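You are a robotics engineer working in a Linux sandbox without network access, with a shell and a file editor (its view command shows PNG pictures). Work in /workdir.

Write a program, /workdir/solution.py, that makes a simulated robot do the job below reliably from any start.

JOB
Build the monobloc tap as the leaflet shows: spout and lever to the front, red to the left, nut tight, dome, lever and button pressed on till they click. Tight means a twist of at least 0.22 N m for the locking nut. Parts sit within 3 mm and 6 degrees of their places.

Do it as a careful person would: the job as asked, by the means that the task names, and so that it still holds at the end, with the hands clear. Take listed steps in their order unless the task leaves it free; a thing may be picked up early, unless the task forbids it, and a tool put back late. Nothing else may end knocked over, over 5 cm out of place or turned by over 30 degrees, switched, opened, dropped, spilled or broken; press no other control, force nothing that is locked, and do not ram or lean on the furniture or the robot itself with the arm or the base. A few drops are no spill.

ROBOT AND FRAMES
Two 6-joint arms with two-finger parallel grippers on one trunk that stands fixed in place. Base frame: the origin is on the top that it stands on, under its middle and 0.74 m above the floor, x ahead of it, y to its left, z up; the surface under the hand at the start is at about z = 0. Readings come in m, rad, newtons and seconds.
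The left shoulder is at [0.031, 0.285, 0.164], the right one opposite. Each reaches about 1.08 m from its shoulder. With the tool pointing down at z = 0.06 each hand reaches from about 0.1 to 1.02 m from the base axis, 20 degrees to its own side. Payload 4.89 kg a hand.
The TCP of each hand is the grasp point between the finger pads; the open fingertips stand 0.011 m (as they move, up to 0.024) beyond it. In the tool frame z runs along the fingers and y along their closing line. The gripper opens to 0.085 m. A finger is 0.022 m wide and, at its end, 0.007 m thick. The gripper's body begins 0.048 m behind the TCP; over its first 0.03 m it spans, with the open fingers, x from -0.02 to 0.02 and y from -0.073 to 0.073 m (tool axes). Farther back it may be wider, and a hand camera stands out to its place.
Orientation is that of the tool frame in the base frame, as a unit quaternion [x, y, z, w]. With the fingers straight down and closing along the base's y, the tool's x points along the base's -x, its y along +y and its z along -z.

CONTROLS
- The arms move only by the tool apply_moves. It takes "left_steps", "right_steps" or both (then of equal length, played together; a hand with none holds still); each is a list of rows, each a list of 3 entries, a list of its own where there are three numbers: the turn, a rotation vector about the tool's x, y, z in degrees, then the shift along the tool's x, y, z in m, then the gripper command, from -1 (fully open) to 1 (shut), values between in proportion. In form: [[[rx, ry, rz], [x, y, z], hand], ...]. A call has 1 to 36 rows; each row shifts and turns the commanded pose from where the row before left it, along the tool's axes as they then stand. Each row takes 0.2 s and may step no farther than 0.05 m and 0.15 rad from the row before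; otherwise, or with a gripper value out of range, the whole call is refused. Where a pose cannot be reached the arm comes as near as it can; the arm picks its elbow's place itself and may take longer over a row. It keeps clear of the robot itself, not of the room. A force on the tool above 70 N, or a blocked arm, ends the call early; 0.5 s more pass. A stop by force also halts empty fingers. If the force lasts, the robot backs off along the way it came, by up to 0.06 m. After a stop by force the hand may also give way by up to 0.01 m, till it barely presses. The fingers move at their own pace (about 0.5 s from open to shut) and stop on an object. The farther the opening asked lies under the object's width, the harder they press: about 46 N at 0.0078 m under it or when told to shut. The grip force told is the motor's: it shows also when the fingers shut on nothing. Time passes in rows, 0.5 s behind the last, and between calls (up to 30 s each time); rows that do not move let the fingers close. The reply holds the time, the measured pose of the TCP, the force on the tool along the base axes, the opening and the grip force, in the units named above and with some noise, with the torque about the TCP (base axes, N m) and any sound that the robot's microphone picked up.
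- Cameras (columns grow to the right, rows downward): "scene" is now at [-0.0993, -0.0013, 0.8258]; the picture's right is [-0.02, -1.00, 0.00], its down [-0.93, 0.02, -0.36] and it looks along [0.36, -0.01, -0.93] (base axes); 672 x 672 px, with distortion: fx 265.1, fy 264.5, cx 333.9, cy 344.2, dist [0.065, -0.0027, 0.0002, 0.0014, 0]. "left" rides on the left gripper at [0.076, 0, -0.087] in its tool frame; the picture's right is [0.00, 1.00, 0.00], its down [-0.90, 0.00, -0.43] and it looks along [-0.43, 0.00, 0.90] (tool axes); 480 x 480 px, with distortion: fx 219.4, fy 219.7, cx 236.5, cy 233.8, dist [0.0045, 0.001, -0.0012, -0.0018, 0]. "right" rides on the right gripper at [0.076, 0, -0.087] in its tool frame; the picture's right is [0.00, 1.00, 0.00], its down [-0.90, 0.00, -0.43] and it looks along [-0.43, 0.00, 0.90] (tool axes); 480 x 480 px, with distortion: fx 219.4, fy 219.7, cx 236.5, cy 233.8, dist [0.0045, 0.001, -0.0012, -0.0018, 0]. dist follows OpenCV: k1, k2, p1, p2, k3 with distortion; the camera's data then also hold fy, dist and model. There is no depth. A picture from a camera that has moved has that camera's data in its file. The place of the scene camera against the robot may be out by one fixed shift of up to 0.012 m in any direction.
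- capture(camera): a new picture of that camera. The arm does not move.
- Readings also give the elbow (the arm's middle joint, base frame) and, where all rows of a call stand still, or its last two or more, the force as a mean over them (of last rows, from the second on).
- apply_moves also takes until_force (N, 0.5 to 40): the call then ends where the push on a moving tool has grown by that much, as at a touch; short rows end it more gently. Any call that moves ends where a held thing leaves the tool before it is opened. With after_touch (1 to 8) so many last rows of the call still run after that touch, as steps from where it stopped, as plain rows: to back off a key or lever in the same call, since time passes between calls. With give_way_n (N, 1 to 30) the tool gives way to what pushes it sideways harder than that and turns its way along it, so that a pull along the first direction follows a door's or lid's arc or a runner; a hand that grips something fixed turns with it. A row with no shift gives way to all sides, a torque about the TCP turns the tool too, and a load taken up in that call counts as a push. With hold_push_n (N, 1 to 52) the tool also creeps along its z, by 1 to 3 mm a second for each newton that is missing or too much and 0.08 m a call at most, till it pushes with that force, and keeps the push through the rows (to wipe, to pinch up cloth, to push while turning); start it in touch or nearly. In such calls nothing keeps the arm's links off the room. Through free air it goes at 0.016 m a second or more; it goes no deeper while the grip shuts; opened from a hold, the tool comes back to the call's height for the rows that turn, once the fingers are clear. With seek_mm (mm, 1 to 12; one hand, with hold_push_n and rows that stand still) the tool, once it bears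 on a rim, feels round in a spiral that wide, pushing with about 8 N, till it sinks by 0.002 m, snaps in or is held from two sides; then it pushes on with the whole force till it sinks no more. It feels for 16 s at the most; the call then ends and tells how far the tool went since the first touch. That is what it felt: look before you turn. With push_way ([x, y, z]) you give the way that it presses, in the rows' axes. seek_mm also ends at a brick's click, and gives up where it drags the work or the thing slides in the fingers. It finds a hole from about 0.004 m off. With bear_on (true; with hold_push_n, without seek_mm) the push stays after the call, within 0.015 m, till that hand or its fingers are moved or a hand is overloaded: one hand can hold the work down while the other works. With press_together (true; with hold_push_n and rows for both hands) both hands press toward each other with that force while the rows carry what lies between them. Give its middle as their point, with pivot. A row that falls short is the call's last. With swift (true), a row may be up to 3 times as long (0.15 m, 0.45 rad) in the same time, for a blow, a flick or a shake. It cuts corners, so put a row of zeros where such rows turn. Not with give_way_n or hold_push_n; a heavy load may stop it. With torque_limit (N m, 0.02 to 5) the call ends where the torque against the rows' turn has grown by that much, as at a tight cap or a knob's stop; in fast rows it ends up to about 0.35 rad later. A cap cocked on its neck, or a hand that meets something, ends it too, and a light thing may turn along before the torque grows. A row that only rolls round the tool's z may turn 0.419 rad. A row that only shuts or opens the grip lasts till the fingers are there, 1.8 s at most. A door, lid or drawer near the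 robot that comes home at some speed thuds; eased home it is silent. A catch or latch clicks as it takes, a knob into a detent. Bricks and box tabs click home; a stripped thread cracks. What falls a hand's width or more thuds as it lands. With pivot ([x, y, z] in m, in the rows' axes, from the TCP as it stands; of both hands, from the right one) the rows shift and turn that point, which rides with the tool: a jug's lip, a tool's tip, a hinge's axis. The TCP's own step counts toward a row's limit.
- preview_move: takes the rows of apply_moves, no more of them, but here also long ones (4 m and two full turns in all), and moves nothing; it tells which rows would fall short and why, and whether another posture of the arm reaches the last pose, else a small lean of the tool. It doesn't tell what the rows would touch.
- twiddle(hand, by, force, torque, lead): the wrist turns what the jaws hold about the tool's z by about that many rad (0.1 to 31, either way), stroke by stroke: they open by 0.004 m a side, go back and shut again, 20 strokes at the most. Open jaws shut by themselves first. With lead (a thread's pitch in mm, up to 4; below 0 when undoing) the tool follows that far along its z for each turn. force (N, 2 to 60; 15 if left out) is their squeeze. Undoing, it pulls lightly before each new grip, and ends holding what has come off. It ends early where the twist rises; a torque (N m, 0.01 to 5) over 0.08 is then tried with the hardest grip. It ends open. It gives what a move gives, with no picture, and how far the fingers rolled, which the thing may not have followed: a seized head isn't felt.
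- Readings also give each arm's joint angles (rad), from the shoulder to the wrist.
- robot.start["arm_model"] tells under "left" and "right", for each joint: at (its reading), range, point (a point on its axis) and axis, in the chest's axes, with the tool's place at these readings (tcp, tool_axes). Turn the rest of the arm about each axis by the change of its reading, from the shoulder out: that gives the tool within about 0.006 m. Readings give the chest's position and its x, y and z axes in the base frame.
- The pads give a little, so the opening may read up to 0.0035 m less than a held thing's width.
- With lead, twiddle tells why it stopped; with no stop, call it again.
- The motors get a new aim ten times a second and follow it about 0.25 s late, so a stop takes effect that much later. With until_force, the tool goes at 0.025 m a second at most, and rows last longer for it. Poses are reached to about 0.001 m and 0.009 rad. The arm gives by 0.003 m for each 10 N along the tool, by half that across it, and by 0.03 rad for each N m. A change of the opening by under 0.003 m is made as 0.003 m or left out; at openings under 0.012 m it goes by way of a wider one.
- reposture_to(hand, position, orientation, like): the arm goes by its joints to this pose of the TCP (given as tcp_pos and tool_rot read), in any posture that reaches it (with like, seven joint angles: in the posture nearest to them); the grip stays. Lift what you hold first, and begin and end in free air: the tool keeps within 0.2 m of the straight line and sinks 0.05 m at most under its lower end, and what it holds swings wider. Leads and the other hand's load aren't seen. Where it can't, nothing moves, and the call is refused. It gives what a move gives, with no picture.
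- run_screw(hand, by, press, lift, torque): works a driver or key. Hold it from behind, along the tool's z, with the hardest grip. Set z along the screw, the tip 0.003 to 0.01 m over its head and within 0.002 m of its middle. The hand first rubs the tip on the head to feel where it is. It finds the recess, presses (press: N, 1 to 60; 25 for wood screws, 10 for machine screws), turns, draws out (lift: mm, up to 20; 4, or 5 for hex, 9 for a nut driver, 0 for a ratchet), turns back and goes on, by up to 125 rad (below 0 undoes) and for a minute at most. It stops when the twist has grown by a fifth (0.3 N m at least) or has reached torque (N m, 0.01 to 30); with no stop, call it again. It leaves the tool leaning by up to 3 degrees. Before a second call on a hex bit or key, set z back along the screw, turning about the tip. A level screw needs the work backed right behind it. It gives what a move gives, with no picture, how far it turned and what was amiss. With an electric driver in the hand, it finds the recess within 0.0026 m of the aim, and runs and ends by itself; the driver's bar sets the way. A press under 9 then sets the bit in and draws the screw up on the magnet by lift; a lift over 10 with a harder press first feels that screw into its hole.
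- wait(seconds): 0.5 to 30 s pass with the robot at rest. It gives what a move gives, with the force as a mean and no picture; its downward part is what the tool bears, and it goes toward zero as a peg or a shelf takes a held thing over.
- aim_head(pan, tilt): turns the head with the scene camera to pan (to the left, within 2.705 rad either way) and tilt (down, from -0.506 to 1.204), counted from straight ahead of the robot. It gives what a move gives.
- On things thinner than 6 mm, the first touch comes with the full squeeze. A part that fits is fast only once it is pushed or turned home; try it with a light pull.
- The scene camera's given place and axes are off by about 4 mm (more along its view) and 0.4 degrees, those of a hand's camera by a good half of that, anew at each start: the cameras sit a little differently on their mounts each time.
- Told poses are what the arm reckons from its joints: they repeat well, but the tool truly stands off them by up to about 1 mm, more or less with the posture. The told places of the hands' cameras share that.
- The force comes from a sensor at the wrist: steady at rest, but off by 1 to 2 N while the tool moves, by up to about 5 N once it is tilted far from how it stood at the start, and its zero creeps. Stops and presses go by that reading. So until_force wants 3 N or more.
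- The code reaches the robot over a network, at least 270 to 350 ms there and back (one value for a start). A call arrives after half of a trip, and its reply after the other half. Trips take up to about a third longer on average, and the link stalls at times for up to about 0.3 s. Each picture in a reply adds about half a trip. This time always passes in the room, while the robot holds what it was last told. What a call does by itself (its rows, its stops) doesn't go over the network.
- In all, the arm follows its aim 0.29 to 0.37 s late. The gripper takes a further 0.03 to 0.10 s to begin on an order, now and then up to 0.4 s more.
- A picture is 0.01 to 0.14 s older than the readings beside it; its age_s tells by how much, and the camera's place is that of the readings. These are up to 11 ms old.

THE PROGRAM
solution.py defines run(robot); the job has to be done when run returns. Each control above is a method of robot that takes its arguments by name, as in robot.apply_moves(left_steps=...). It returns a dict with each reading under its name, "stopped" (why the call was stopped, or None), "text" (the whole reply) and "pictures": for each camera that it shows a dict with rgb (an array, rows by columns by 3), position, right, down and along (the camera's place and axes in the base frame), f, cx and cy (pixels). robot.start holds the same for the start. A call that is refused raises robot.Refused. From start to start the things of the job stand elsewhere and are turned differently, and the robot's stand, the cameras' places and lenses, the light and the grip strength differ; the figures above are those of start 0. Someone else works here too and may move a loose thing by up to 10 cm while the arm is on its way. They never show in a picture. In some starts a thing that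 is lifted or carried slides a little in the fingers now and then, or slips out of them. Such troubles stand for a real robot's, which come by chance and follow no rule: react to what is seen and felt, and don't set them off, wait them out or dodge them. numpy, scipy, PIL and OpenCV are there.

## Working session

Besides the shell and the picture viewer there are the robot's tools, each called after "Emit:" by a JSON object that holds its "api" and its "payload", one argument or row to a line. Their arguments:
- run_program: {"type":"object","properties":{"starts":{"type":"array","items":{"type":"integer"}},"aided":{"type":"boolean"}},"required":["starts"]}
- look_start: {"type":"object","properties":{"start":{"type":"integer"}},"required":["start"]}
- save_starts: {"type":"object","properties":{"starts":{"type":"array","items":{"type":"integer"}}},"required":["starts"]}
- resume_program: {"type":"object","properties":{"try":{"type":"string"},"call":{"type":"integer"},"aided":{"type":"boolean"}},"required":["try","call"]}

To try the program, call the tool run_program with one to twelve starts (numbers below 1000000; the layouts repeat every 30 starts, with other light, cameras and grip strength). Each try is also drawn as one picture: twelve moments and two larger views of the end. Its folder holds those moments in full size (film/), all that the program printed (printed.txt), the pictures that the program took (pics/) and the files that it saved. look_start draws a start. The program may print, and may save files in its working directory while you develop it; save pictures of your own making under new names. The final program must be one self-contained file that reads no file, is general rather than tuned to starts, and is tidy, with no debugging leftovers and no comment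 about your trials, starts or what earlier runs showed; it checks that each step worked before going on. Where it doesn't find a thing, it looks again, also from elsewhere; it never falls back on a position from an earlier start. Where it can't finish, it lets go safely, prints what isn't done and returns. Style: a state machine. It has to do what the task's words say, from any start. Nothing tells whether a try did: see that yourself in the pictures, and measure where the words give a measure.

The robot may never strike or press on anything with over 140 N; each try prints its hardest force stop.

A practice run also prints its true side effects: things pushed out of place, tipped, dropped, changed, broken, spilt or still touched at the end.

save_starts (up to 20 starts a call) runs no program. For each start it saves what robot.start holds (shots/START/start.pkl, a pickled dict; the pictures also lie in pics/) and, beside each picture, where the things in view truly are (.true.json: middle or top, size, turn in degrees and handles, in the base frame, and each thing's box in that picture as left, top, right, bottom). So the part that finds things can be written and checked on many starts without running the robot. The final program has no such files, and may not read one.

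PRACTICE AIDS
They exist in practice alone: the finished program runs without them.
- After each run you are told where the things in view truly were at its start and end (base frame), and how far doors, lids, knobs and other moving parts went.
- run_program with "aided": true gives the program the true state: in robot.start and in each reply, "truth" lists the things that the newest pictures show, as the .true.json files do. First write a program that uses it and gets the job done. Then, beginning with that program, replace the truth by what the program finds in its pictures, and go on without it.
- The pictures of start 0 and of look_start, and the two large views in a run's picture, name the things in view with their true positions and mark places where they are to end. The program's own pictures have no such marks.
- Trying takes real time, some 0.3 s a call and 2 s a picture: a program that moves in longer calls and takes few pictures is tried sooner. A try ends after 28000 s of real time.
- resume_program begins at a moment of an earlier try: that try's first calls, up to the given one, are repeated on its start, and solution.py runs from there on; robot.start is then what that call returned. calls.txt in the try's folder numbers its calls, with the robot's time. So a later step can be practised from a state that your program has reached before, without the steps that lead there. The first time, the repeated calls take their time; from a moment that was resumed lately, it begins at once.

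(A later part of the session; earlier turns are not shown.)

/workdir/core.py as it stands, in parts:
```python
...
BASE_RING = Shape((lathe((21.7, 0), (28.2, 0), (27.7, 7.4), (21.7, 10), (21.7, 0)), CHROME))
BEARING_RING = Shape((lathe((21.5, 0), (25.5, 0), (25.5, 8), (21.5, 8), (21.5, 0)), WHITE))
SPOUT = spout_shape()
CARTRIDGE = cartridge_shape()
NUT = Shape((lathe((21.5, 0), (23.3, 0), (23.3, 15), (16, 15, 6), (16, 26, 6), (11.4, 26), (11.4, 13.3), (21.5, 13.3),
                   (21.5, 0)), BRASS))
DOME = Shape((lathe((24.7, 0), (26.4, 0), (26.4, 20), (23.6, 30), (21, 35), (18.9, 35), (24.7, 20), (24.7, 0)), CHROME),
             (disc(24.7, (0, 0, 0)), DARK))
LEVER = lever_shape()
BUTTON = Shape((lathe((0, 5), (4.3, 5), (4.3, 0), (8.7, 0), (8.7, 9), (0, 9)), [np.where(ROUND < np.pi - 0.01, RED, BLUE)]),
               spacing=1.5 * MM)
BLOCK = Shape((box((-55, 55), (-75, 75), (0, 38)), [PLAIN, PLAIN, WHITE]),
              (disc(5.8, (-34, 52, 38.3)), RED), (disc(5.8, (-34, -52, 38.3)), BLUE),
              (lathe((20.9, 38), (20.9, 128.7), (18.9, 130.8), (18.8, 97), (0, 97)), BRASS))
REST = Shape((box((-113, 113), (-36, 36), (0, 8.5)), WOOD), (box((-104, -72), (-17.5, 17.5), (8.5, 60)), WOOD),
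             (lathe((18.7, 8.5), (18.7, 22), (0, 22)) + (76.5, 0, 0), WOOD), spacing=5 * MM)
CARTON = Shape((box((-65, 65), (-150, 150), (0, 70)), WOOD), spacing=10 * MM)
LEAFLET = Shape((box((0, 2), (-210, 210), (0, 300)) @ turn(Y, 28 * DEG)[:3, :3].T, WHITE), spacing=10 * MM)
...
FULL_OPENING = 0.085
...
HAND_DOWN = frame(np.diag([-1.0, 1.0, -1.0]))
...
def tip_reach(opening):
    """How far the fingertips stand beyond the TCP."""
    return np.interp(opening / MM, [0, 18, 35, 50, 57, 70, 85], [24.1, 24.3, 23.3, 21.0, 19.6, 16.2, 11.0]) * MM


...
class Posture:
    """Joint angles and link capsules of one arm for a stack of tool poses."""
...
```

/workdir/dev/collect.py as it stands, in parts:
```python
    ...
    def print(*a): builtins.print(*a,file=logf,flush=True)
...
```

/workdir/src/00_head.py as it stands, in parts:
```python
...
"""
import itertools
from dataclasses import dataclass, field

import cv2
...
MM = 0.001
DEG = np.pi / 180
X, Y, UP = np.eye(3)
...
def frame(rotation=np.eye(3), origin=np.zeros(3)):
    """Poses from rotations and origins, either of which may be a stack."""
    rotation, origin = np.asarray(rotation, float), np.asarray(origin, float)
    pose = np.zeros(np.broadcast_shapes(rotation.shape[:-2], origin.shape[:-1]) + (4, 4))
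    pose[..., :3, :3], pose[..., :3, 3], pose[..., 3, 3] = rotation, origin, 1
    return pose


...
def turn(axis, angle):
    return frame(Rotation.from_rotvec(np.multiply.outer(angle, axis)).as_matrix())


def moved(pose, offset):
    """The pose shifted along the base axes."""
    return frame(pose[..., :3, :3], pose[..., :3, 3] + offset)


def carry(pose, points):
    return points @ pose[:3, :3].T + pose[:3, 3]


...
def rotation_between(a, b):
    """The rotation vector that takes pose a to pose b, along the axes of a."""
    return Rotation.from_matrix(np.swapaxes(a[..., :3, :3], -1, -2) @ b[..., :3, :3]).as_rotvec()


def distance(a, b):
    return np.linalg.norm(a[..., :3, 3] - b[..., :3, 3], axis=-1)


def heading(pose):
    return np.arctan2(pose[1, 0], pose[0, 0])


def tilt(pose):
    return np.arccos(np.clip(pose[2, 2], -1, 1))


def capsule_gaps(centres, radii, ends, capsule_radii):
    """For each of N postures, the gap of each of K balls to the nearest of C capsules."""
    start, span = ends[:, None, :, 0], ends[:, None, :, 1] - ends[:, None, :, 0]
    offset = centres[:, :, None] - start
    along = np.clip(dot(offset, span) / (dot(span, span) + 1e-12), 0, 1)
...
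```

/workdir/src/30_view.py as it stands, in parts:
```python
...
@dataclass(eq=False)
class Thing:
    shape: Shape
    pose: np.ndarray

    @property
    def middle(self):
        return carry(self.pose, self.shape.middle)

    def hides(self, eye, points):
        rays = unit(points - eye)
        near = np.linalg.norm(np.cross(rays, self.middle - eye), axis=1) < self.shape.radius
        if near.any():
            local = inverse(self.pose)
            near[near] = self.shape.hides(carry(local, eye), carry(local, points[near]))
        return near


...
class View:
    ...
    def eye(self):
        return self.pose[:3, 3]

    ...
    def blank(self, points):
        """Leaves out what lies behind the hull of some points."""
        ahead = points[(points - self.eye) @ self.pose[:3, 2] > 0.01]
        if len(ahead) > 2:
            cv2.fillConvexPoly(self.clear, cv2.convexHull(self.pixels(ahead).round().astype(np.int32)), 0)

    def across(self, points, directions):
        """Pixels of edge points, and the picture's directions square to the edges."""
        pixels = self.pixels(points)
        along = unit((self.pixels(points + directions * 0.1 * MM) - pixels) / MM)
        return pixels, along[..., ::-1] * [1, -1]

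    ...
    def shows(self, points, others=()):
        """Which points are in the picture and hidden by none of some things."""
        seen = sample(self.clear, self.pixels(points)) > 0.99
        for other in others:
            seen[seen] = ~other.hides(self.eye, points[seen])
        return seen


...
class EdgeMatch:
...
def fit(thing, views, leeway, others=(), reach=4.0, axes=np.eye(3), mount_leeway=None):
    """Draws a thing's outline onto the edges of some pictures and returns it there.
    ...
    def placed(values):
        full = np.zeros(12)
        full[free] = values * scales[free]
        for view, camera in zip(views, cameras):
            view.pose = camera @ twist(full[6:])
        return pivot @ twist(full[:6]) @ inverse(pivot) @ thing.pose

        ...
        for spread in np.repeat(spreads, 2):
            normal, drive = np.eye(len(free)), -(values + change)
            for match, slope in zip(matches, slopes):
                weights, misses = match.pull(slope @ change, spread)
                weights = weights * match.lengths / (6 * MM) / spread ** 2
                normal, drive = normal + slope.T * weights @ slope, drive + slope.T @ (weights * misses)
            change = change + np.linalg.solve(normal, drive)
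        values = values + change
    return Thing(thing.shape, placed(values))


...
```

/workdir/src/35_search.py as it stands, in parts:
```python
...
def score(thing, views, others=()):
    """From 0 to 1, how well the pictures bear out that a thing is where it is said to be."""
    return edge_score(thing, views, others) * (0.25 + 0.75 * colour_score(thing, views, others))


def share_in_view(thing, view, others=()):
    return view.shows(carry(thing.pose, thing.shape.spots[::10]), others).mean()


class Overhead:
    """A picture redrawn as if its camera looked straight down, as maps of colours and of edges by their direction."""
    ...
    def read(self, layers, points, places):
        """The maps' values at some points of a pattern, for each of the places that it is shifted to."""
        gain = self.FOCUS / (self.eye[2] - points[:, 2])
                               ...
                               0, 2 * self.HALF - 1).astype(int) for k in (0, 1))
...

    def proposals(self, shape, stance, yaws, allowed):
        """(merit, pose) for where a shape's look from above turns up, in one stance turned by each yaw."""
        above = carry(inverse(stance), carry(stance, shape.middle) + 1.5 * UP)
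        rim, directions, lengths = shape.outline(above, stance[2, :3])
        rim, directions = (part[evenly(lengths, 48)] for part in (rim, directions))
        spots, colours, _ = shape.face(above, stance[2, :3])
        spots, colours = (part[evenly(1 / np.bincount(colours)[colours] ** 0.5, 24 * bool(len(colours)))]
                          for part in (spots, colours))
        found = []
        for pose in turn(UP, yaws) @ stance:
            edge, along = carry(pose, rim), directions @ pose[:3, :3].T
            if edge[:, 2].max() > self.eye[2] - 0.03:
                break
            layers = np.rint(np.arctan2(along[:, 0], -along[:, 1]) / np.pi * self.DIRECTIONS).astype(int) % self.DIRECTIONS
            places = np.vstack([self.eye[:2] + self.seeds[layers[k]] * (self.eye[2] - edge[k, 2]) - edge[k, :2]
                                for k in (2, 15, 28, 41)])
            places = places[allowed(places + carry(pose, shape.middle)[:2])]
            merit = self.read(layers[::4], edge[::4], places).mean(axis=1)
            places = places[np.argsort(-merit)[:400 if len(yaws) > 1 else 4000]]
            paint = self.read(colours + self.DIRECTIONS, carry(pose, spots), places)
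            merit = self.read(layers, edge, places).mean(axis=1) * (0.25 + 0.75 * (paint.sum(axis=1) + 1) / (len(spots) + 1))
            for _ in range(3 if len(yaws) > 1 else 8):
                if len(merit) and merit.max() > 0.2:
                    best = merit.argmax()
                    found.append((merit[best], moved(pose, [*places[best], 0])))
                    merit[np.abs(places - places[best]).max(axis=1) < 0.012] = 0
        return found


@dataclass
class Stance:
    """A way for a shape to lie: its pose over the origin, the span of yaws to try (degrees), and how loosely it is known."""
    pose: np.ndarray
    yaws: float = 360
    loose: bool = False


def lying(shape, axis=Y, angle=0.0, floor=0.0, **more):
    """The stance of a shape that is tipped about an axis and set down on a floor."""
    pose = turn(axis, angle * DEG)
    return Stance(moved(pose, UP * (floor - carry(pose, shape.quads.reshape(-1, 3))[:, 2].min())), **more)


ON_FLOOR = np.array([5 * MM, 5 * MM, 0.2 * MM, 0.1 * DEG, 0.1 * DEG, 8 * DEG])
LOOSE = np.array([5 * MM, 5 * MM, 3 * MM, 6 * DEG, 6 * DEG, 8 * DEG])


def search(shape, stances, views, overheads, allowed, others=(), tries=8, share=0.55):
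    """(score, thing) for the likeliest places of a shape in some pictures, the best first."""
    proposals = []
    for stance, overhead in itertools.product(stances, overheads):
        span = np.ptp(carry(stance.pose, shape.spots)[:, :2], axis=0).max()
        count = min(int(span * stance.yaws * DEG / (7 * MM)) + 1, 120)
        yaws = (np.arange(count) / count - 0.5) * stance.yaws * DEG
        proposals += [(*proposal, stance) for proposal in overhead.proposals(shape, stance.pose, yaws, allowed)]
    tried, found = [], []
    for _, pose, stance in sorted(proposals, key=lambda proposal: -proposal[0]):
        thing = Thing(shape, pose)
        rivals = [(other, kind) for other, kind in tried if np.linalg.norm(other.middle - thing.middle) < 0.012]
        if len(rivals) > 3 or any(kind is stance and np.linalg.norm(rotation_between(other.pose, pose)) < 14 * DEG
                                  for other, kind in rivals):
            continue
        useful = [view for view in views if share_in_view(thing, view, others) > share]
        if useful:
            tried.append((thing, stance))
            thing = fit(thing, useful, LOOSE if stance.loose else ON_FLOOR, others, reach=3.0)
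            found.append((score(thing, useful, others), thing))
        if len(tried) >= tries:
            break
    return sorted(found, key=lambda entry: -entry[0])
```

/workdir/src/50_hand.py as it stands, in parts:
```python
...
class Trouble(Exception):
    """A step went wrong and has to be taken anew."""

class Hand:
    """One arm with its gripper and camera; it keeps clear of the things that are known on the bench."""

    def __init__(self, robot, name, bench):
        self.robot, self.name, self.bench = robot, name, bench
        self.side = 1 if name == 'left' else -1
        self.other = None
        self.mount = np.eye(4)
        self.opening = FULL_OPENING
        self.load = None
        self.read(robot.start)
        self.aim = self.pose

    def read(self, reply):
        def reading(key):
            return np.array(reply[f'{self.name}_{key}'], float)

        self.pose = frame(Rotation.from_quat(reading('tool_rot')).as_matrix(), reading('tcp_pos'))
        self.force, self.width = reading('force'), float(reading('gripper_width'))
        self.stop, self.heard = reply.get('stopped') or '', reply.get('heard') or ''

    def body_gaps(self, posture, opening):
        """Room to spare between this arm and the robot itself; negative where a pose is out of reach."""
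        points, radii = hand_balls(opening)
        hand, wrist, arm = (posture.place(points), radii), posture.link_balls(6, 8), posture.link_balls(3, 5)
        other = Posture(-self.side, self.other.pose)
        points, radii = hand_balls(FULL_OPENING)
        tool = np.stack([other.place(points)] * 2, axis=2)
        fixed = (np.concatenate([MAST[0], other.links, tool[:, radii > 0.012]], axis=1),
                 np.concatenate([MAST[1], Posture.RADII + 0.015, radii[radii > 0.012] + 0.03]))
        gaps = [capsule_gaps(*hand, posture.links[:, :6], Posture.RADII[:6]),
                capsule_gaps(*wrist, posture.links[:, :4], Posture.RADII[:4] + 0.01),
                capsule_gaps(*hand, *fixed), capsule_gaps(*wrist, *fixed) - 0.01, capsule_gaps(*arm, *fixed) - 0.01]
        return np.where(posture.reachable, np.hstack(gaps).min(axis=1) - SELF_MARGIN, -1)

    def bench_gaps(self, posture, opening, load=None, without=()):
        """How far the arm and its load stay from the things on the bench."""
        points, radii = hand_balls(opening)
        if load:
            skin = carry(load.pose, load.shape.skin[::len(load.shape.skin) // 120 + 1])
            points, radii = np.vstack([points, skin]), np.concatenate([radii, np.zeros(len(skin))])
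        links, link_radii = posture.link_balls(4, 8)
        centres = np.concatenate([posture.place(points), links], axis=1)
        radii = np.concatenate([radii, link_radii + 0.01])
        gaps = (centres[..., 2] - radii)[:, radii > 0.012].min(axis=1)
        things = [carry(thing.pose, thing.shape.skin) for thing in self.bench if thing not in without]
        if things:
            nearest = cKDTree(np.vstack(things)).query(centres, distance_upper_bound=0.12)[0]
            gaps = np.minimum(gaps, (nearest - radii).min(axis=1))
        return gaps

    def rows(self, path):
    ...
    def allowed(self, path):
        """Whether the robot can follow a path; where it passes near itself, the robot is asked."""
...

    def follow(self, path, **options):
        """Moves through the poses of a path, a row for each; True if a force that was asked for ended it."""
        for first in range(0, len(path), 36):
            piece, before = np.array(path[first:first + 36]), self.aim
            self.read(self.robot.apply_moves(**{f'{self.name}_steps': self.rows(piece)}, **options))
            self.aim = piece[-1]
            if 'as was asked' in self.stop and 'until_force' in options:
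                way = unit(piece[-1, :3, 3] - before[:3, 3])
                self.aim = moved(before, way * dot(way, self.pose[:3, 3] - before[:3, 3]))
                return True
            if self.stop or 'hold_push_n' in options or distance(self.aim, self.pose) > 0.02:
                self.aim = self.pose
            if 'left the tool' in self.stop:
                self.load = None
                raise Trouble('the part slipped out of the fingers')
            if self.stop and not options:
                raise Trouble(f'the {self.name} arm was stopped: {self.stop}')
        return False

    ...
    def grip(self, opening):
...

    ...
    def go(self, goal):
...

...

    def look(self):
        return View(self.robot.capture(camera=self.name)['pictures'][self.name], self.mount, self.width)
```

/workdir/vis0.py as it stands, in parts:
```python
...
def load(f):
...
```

```bash
cd /workdir && python3 - <<'E'
import pickle
st=pickle.load(open('shots/0/start.pkl','rb'))
print(st['arm_model']['left']['range'],st['arm_model']['right']['range'],st['arm_model']['left']['slides'])
E
ls src dev; grep -n "yaws" src/35_search.py
```

```text
[[-2.96706, 2.96706], [-1.65806, 1.95477], [0.0, 0.0], [0.03491, 2.86234], [-1.15192, 4.76475], [-2.96706, 2.96706], [-3.05433, 3.05433]] [[-2.96706, 2.96706], [-1.65806, 1.95477], [0.0, 0.0], [0.03491, 2.86234], [-1.15192, 4.76475], [-2.96706, 2.96706], [-3.05433, 3.05433]] [False, False, False, False, False, False, False]
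dev:
bundle.py
collect.py
colstat.py
mkset.py
tsearch.py

src:
00_head.py
10_shapes.py
15_models.py
20_arm.py
30_view.py
35_search.py
50_hand.py
73:    def proposals(self, shape, stance, yaws, allowed):
82:        for pose in turn(UP, yaws) @ stance:
91:            places = places[np.argsort(-merit)[:400 if len(yaws) > 1 else 4000]]
94:            for _ in range(3 if len(yaws) > 1 else 8):
104:    """A way for a shape to lie: its pose over the origin, the span of yaws to try (degrees), and how loosely it is known."""
106:    yaws: float = 360
125:        count = min(int(span * stance.yaws * DEG / (7 * MM)) + 1, 120)
126:        yaws = (np.arange(count) / count - 0.5) * stance.yaws * DEG
127:        proposals += [(*proposal, stance) for proposal in overhead.proposals(shape, stance.pose, yaws, allowed)]
```

```bash
cd /workdir && python3 - <<'E'
def sub(f,a,b,n=1):
    s=open(f).read(); assert s.count(a)>=1,(f,a); open(f,'w').write(s.replace(a,b))
sub('src/00_head.py','import itertools\nfrom dataclasses import dataclass, field\n','import copy\nimport itertools\nfrom dataclasses import dataclass, field, replace\n')
sub('src/00_head.py','''def tilt(pose):
    return np.arccos(np.clip(pose[2, 2], -1, 1))
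''','''def tilt(pose):
    return np.arccos(np.clip(pose[..., 2, 2], -1, 1))


def combinations(*choices):
    """One flat array for each list of choices, together running through all their combinations."""
    return [values.ravel() for values in np.meshgrid(*choices, indexing='ij')]
''')
sub('src/00_head.py','return np.arctan2(pose[1, 0], pose[0, 0])','return np.arctan2(pose[..., 1, 0], pose[..., 0, 0])')
sub('src/30_view.py','''class Thing:
    shape: Shape
    pose: np.ndarray

    @property
    def middle(self):
        return carry(self.pose, self.shape.middle)
''','''class Thing:
    """A shape at a pose. It is level if it stands flat on a known floor; merit tells how well it was seen."""
    shape: Shape
    pose: np.ndarray
    level: bool = True
    merit: float = 0.0

    @property
    def middle(self):
        return carry(self.pose, self.shape.middle)

    @property
    def skin(self):
        return carry(self.pose, self.shape.skin)
''')
sub('src/30_view.py','''    def across(self, points, directions):''','''    def without(self, things):
        """The same picture with some things left out."""
        view = copy.copy(self)
        view.clear = self.clear.copy()
        for thing in things:
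            view.blank(thing.skin)
        return view

    def across(self, points, directions):''')
sub('src/30_view.py','    return Thing(thing.shape, placed(values))\n','    return replace(thing, pose=placed(values))\n')
s=open('src/35_search.py').read()
a=s.index('@dataclass\nclass Stance')
s=s[:a]+'''@dataclass
class Stance:
    """A way for a shape to lie: its pose over the origin, and the span of yaws to try for it, in degrees."""
    pose: np.ndarray
    yaws: float
    level: bool


def lying(shape, roll=0, pitch=0, floor=0.0, yaws=360, level=None):
    """The stance of a shape that is tipped by some degrees and set down on a floor."""
    pose = turn(X, roll * DEG) @ turn(Y, pitch * DEG)
    pose = moved(pose, UP * (floor - carry(pose, shape.skin)[:, 2].min()))
    return Stance(pose, yaws, roll % 180 == pitch % 180 == 0 if level is None else level)


ON_FLOOR = np.array([5 * MM, 5 * MM, 0.2 * MM, 0.1 * DEG, 0.1 * DEG, 8 * DEG])
ANYHOW = np.array([5 * MM, 5 * MM, 2 * MM, 5 * DEG, 5 * DEG, 8 * DEG])


def refit(thing, views, others=(), reach=4.0):
    """A thing fitted anew to some pictures, with the merit that they give it."""
    thing = fit(thing, views, ON_FLOOR if thing.level else ANYHOW, others, reach)
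    return replace(thing, merit=score(thing, views, others))


def on_bench(places):
    return (places[:, 0] > -0.05) & (places[:, 0] < 0.8) & (np.abs(places[:, 1]) < 0.75)


def search(shape, stances, views, overheads, others=(), tries=8, share=0.55):
    """The likeliest places of a shape in some pictures, the best first."""
    proposals = []
    for stance, overhead in itertools.product(stances, overheads):
        span = np.ptp(carry(stance.pose, shape.spots)[:, :2], axis=0).max()
        count = min(int(span * stance.yaws * DEG / (7 * MM)) + 1, 120)
        yaws = (np.arange(count) / count - 0.5) * stance.yaws * DEG
        proposals += [(*proposal, stance) for proposal in overhead.proposals(shape, stance.pose, yaws)]
    tried, found = [], []
    for _, pose, stance in sorted(proposals, key=lambda proposal: -proposal[0]):
        thing = Thing(shape, pose, stance.level)
        rivals = [other for other, kind in tried if kind is stance and np.linalg.norm(other.middle - thing.middle) < 0.012]
        if len(rivals) > 3 or any(np.linalg.norm(rotation_between(other.pose, pose)) < 14 * DEG for other in rivals):
            continue
        useful = [view for view in views if share_in_view(thing, view, others) > share]
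        if useful:
            tried.append((thing, stance))
            found.append(refit(thing, useful, others, reach=3.0))
        if len(tried) >= tries:
            break
    return sorted(found, key=lambda thing: -thing.merit)


'''
s=s.replace('def proposals(self, shape, stance, yaws, allowed):','def proposals(self, shape, stance, yaws):').replace('places[allowed(places','places[on_bench(places')
open('src/35_search.py','w').write(s)
E
cat > src/40_parts.py <<'E'
# ---------------------------------------------------------------- the parts and how they are held

EVERY_WAY = tuple(range(0, 360, 15))
BLOCK_TOP = 38 * MM
BODY_TOP = 131 * MM
REST_TOP = 8.5 * MM


@dataclass
class Hold:
    """A stretch of a part for the pads to close on, in millimetres and degrees in the part's frame.

    The fingertips may reach by depth beyond its middle, and the pads may close at any of the turns about its axis.
    """
    middle: tuple
    width: float
    depth: float
    turns: tuple = EVERY_WAY
    axis_pitch: float = 0

    def grasps(self, leans=(0,), sideways=(0,), depths=None):
        """Tool poses in the part's frame, and how far each is from the best grip."""
        turns, leans, sideways, depths = combinations(self.turns, leans, sideways, depths or (self.depth,))
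        offsets = np.column_stack([sideways * MM, 0 * depths, depths * MM - tip_reach(self.width * MM)])
        place = frame(origin=np.array(self.middle) * MM) @ turn(Y, self.axis_pitch * DEG)
        poses = place @ turn(UP, turns * DEG) @ turn(Y, leans * DEG) @ HAND_DOWN @ frame(origin=offsets)
        return poses, np.abs(sideways) / 15 + 0.5 * (1 - depths / self.depth)


@dataclass(eq=False)
class Part:
    """A part of the tap. Heights are those of its origin over the bench.

    It goes down the tap without force as far as snug and ends at seat. It is fitted by the first of its holds.
    A part that clicks is pressed with the fingertips at an opening, on a face that lies crown over its origin.
    """
    name: str
    shape: Shape
    snug: float
    seat: float
    holds: list
    stances: list
    odd_stances: list = field(default_factory=list)
    keyed: bool = False
    screws: bool = False
    crown: float = None
    press_opening: float = 0.0


def standing(shape, yaws):
    return [lying(shape, yaws=yaws)]


def tumbled(shape, yaws, *pitches):
    """The stances of a round part that has fallen."""
    return [lying(shape, floor=BLOCK_TOP, yaws=yaws), lying(shape, floor=REST_TOP, yaws=yaws),
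            *(lying(shape, pitch=pitch, yaws=360 if pitch % 180 else yaws) for pitch in pitches)]


def bearing_ring(name, snug, seat):
    return Part(name, BEARING_RING, snug, seat, [Hold((0, 0, 6), 50.8, 5)],
                standing(BEARING_RING, 0), tumbled(BEARING_RING, 0, 15, 45, 90))


PARTS = [
    Part('base ring', BASE_RING, 0.080, 0.038, [Hold((0, 0, 6), 56.8, 5)],
         standing(BASE_RING, 0), tumbled(BASE_RING, 0, 15, 45, 135, 165, 180)),
    bearing_ring('lower bearing ring', 0.077, 0.048),
    Part('spout', SPOUT, 0.056, 0.056, [Hold((-55, 0, 38), 20.8, 13, (0, 180)), Hold((-60, 0, 40), 20.8, 10, axis_pitch=-66)],
         [lying(SPOUT, floor=REST_TOP, level=False), lying(SPOUT, pitch=-20)],
         [lying(SPOUT, roll=90, pitch=0), lying(SPOUT, roll=-90, pitch=0)], keyed=True),
    bearing_ring('upper bearing ring', 0.106, 0.106),
    Part('cartridge', CARTRIDGE, 0.100, 0.100, [Hold((0, 0, 58), 8.8, 8, (0, 90, 180, 270)), Hold((0, 0, 24), 34.8, 10)],
         standing(CARTRIDGE, 360), tumbled(CARTRIDGE, 360, 90), keyed=True),
    Part('locking nut', NUT, 0.126, 0.121, [Hold((0, 0, 21), 31.5, 5, tuple(range(30, 360, 60))), Hold((0, 0, 9), 46.6, 8)],
         standing(NUT, 60), tumbled(NUT, 60, 90, 124, 180), screws=True),
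    Part('dome', DOME, 0.118, 0.1145, [Hold((0, 0, 15), 52.7, 7)],
         standing(DOME, 0), tumbled(DOME, 0, 90, 180), crown=0.035, press_opening=0.033),
    Part('lever', LEVER, 0.154, 0.150, [Hold((0, 0, 15), 39.5, 7, (0, 180)), Hold((0, 0, 15), 39.5, 7)],
         standing(LEVER, 360), [lying(LEVER, pitch=-24), lying(LEVER, pitch=176), lying(LEVER, roll=90), lying(LEVER, roll=-90)],
         keyed=True, crown=0.025, press_opening=0.016),
    Part('button', BUTTON, 0.178, 0.175, [Hold((0, 0, 6.5), 18, 5)],
         standing(BUTTON, 360), tumbled(BUTTON, 360, 90, 180), keyed=True, crown=0.009),
]

FOUND, SURE = 0.33, 0.45


class Bench:
    """What is known to stand and lie on the bench."""

    def __init__(self):
        self.fixtures, self.built, self.loose = [], [], []

    def __iter__(self):
        return iter(self.fixtures + self.built + self.loose)

    def find_fixtures(self, views):
        """Looks for the things that stay where they are, and returns the block with the tap's body, if it shows."""
        overheads = [Overhead(view) for view in views]
        self.fixtures = []
        for shape, yaws, share in ((BLOCK, 60, 0.55), (LEAFLET, 50, 0.1), (CARTON, 50, 0.1), (REST, 360, 0.55)):
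            found = search(shape, standing(shape, yaws), views, overheads, self.fixtures, 12, share)
            self.fixtures += [thing for thing in found[:1] if thing.merit > 0.25]
        return next((thing for thing in self.fixtures if thing.shape is BLOCK), None)

    def scan(self, views, parts, fallen=None):
        """Brings the places of some loose parts up to date; one of them may have fallen and lie in any way."""
        solid, candidates = self.fixtures + self.built, []
        for thing in self.loose:
            others = [other for other in self if other is not thing]
            useful = [view for view in views
                      if np.linalg.norm(thing.middle - view.eye) < 0.4 and share_in_view(thing, view, others) > 0.55]
            candidates.append(refit(thing, useful, others) if useful else thing)

        wanted, overheads = [part.shape for part in parts], []
        for part in {part.shape: part for part in parts}.values():
            odd = fallen is not None and fallen.shape is part.shape
            if odd or sum(thing.shape is part.shape and thing.merit > SURE for thing in candidates) < wanted.count(part.shape):
                printed = [thing for thing in solid if thing.shape in (LEAFLET, CARTON)]
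                overheads = overheads or [Overhead(view.without(printed)) for view in views]
                candidates += search(part.shape, part.stances, views, overheads, solid)
                for stance in part.odd_stances if odd else ():
                    candidates += search(part.shape, [stance], views, overheads, solid, tries=3)

        self.loose, free = [], [view.without([]) for view in views]
        for thing in sorted(candidates, key=lambda thing: -thing.merit - thing.shape.radius):
            shares = [(share_in_view(thing, whole), share_in_view(thing, rest)) for whole, rest in zip(views, free)]
            taken = any(whole > 0.5 for whole, _ in shares) and all(rest < 0.6 * whole or whole <= 0.5 for whole, rest in shares)
            near = any(np.linalg.norm(thing.middle - other.middle) < 0.015 for other in self.loose)
            if thing.merit > FOUND and thing.shape in wanted and not taken and not near:
                wanted.remove(thing.shape)
                self.loose.append(thing)
                free = [view.without([thing]) for view in free]


E
python3 - <<'E'
def sub(f,a,b,n=1):
    s=open(f).read(); assert s.count(a)>=1,(f,a); open(f,'w').write(s.replace(a,b))
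f='/workdir/src/50_hand.py'
sub(f,'''        self.other = None
        self.mount = np.eye(4)
        self.opening = FULL_OPENING
        self.load = None
        self.read(robot.start)
        self.aim = self.pose
''','''        self.other = self.tap = self.load = None
        self.mount = np.eye(4)
        self.opening, self.load_width = FULL_OPENING, 0.0
        self.sounds = ''
        self.read(robot.start)
        self.aim = self.rest = self.pose
''')
sub(f,'''        self.stop, self.heard = reply.get('stopped') or '', reply.get('heard') or ''
''','''        self.stop = reply.get('stopped') or ''
        self.sounds += str(reply.get('heard') or '')
''')
sub(f,'other = Posture(-self.side, self.other.pose)','other = Posture(-self.side, self.other.rest)')
sub(f,'''    def bench_gaps(self, posture, opening, load=None, without=()):
        """How far the arm and its load stay from the things on the bench."""
''','''    def bench_gaps(self, posture, opening, load=None, floor=0.0, also=()):
        """How far the arm and its load stay from the things on the bench, as far as they stand above a floor."""
''')
sub(f,'''        gaps = (centres[..., 2] - radii)[:, radii > 0.012].min(axis=1)
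        things = [carry(thing.pose, thing.shape.skin) for thing in self.bench if thing not in without]
        if things:
            nearest = cKDTree(np.vstack(things)).query(centres, distance_upper_bound=0.12)[0]
            gaps = np.minimum(gaps, (nearest - radii).min(axis=1))
        return gaps
''','''        skin = np.vstack([np.empty((0, 3)), *(thing.skin for thing in (*self.bench, *also))])
        nearest = cKDTree(skin[skin[:, 2] > floor + 2 * MM]).query(centres, distance_upper_bound=0.11)[0]
        return np.minimum((centres[..., 2] - radii)[:, radii > 0.01].min(axis=1) - floor, (nearest - radii).min(axis=1))
''')
sub(f,'''            if 'left the tool' in self.stop:
                self.load = None
                raise Trouble('the part slipped out of the fingers')
''','')
sub(f,'''            self.aim = piece[-1]
''','''            self.aim = piece[-1]
            if self.load and ('left the tool' in self.stop or self.width < self.load_width - 4 * MM):
                self.aim, self.load = self.pose, None
                raise Slip('it slipped out of the fingers')
''')
sub(f,'''class Hand:''','''class Slip(Trouble):
    """The part has left the fingers."""


class Hand:''')
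sub(f,'''    def look(self):''','''    def park(self):
        self.rest = moved(HAND_DOWN, [0.36, self.side * 0.56, 0.36])
        if distance(self.aim, self.rest) > 0.01:
            self.opening = FULL_OPENING
            self.go(self.rest)

    def look(self):''')
E
sed -n 1,200p src/50_hand.py | grep -n "def " 
```

```text
17:    def __init__(self, robot, name, bench):
27:    def read(self, reply):
28:        def reading(key):
36:    def body_gaps(self, posture, opening):
50:    def bench_gaps(self, posture, opening, load=None, floor=0.0, also=()):
63:    def rows(self, path):
70:    def allowed(self, path):
78:    def follow(self, path, **options):
97:    def slide(self, offset, stride=0.025, **options):
102:    def feel(self, offset, force):
106:    def grip(self, opening):
110:    def route(self, goal):
127:    def go(self, goal):
133:    def settle(self, goal, tolerance=0.35 * MM):
143:    def park(self):
149:    def look(self):
```

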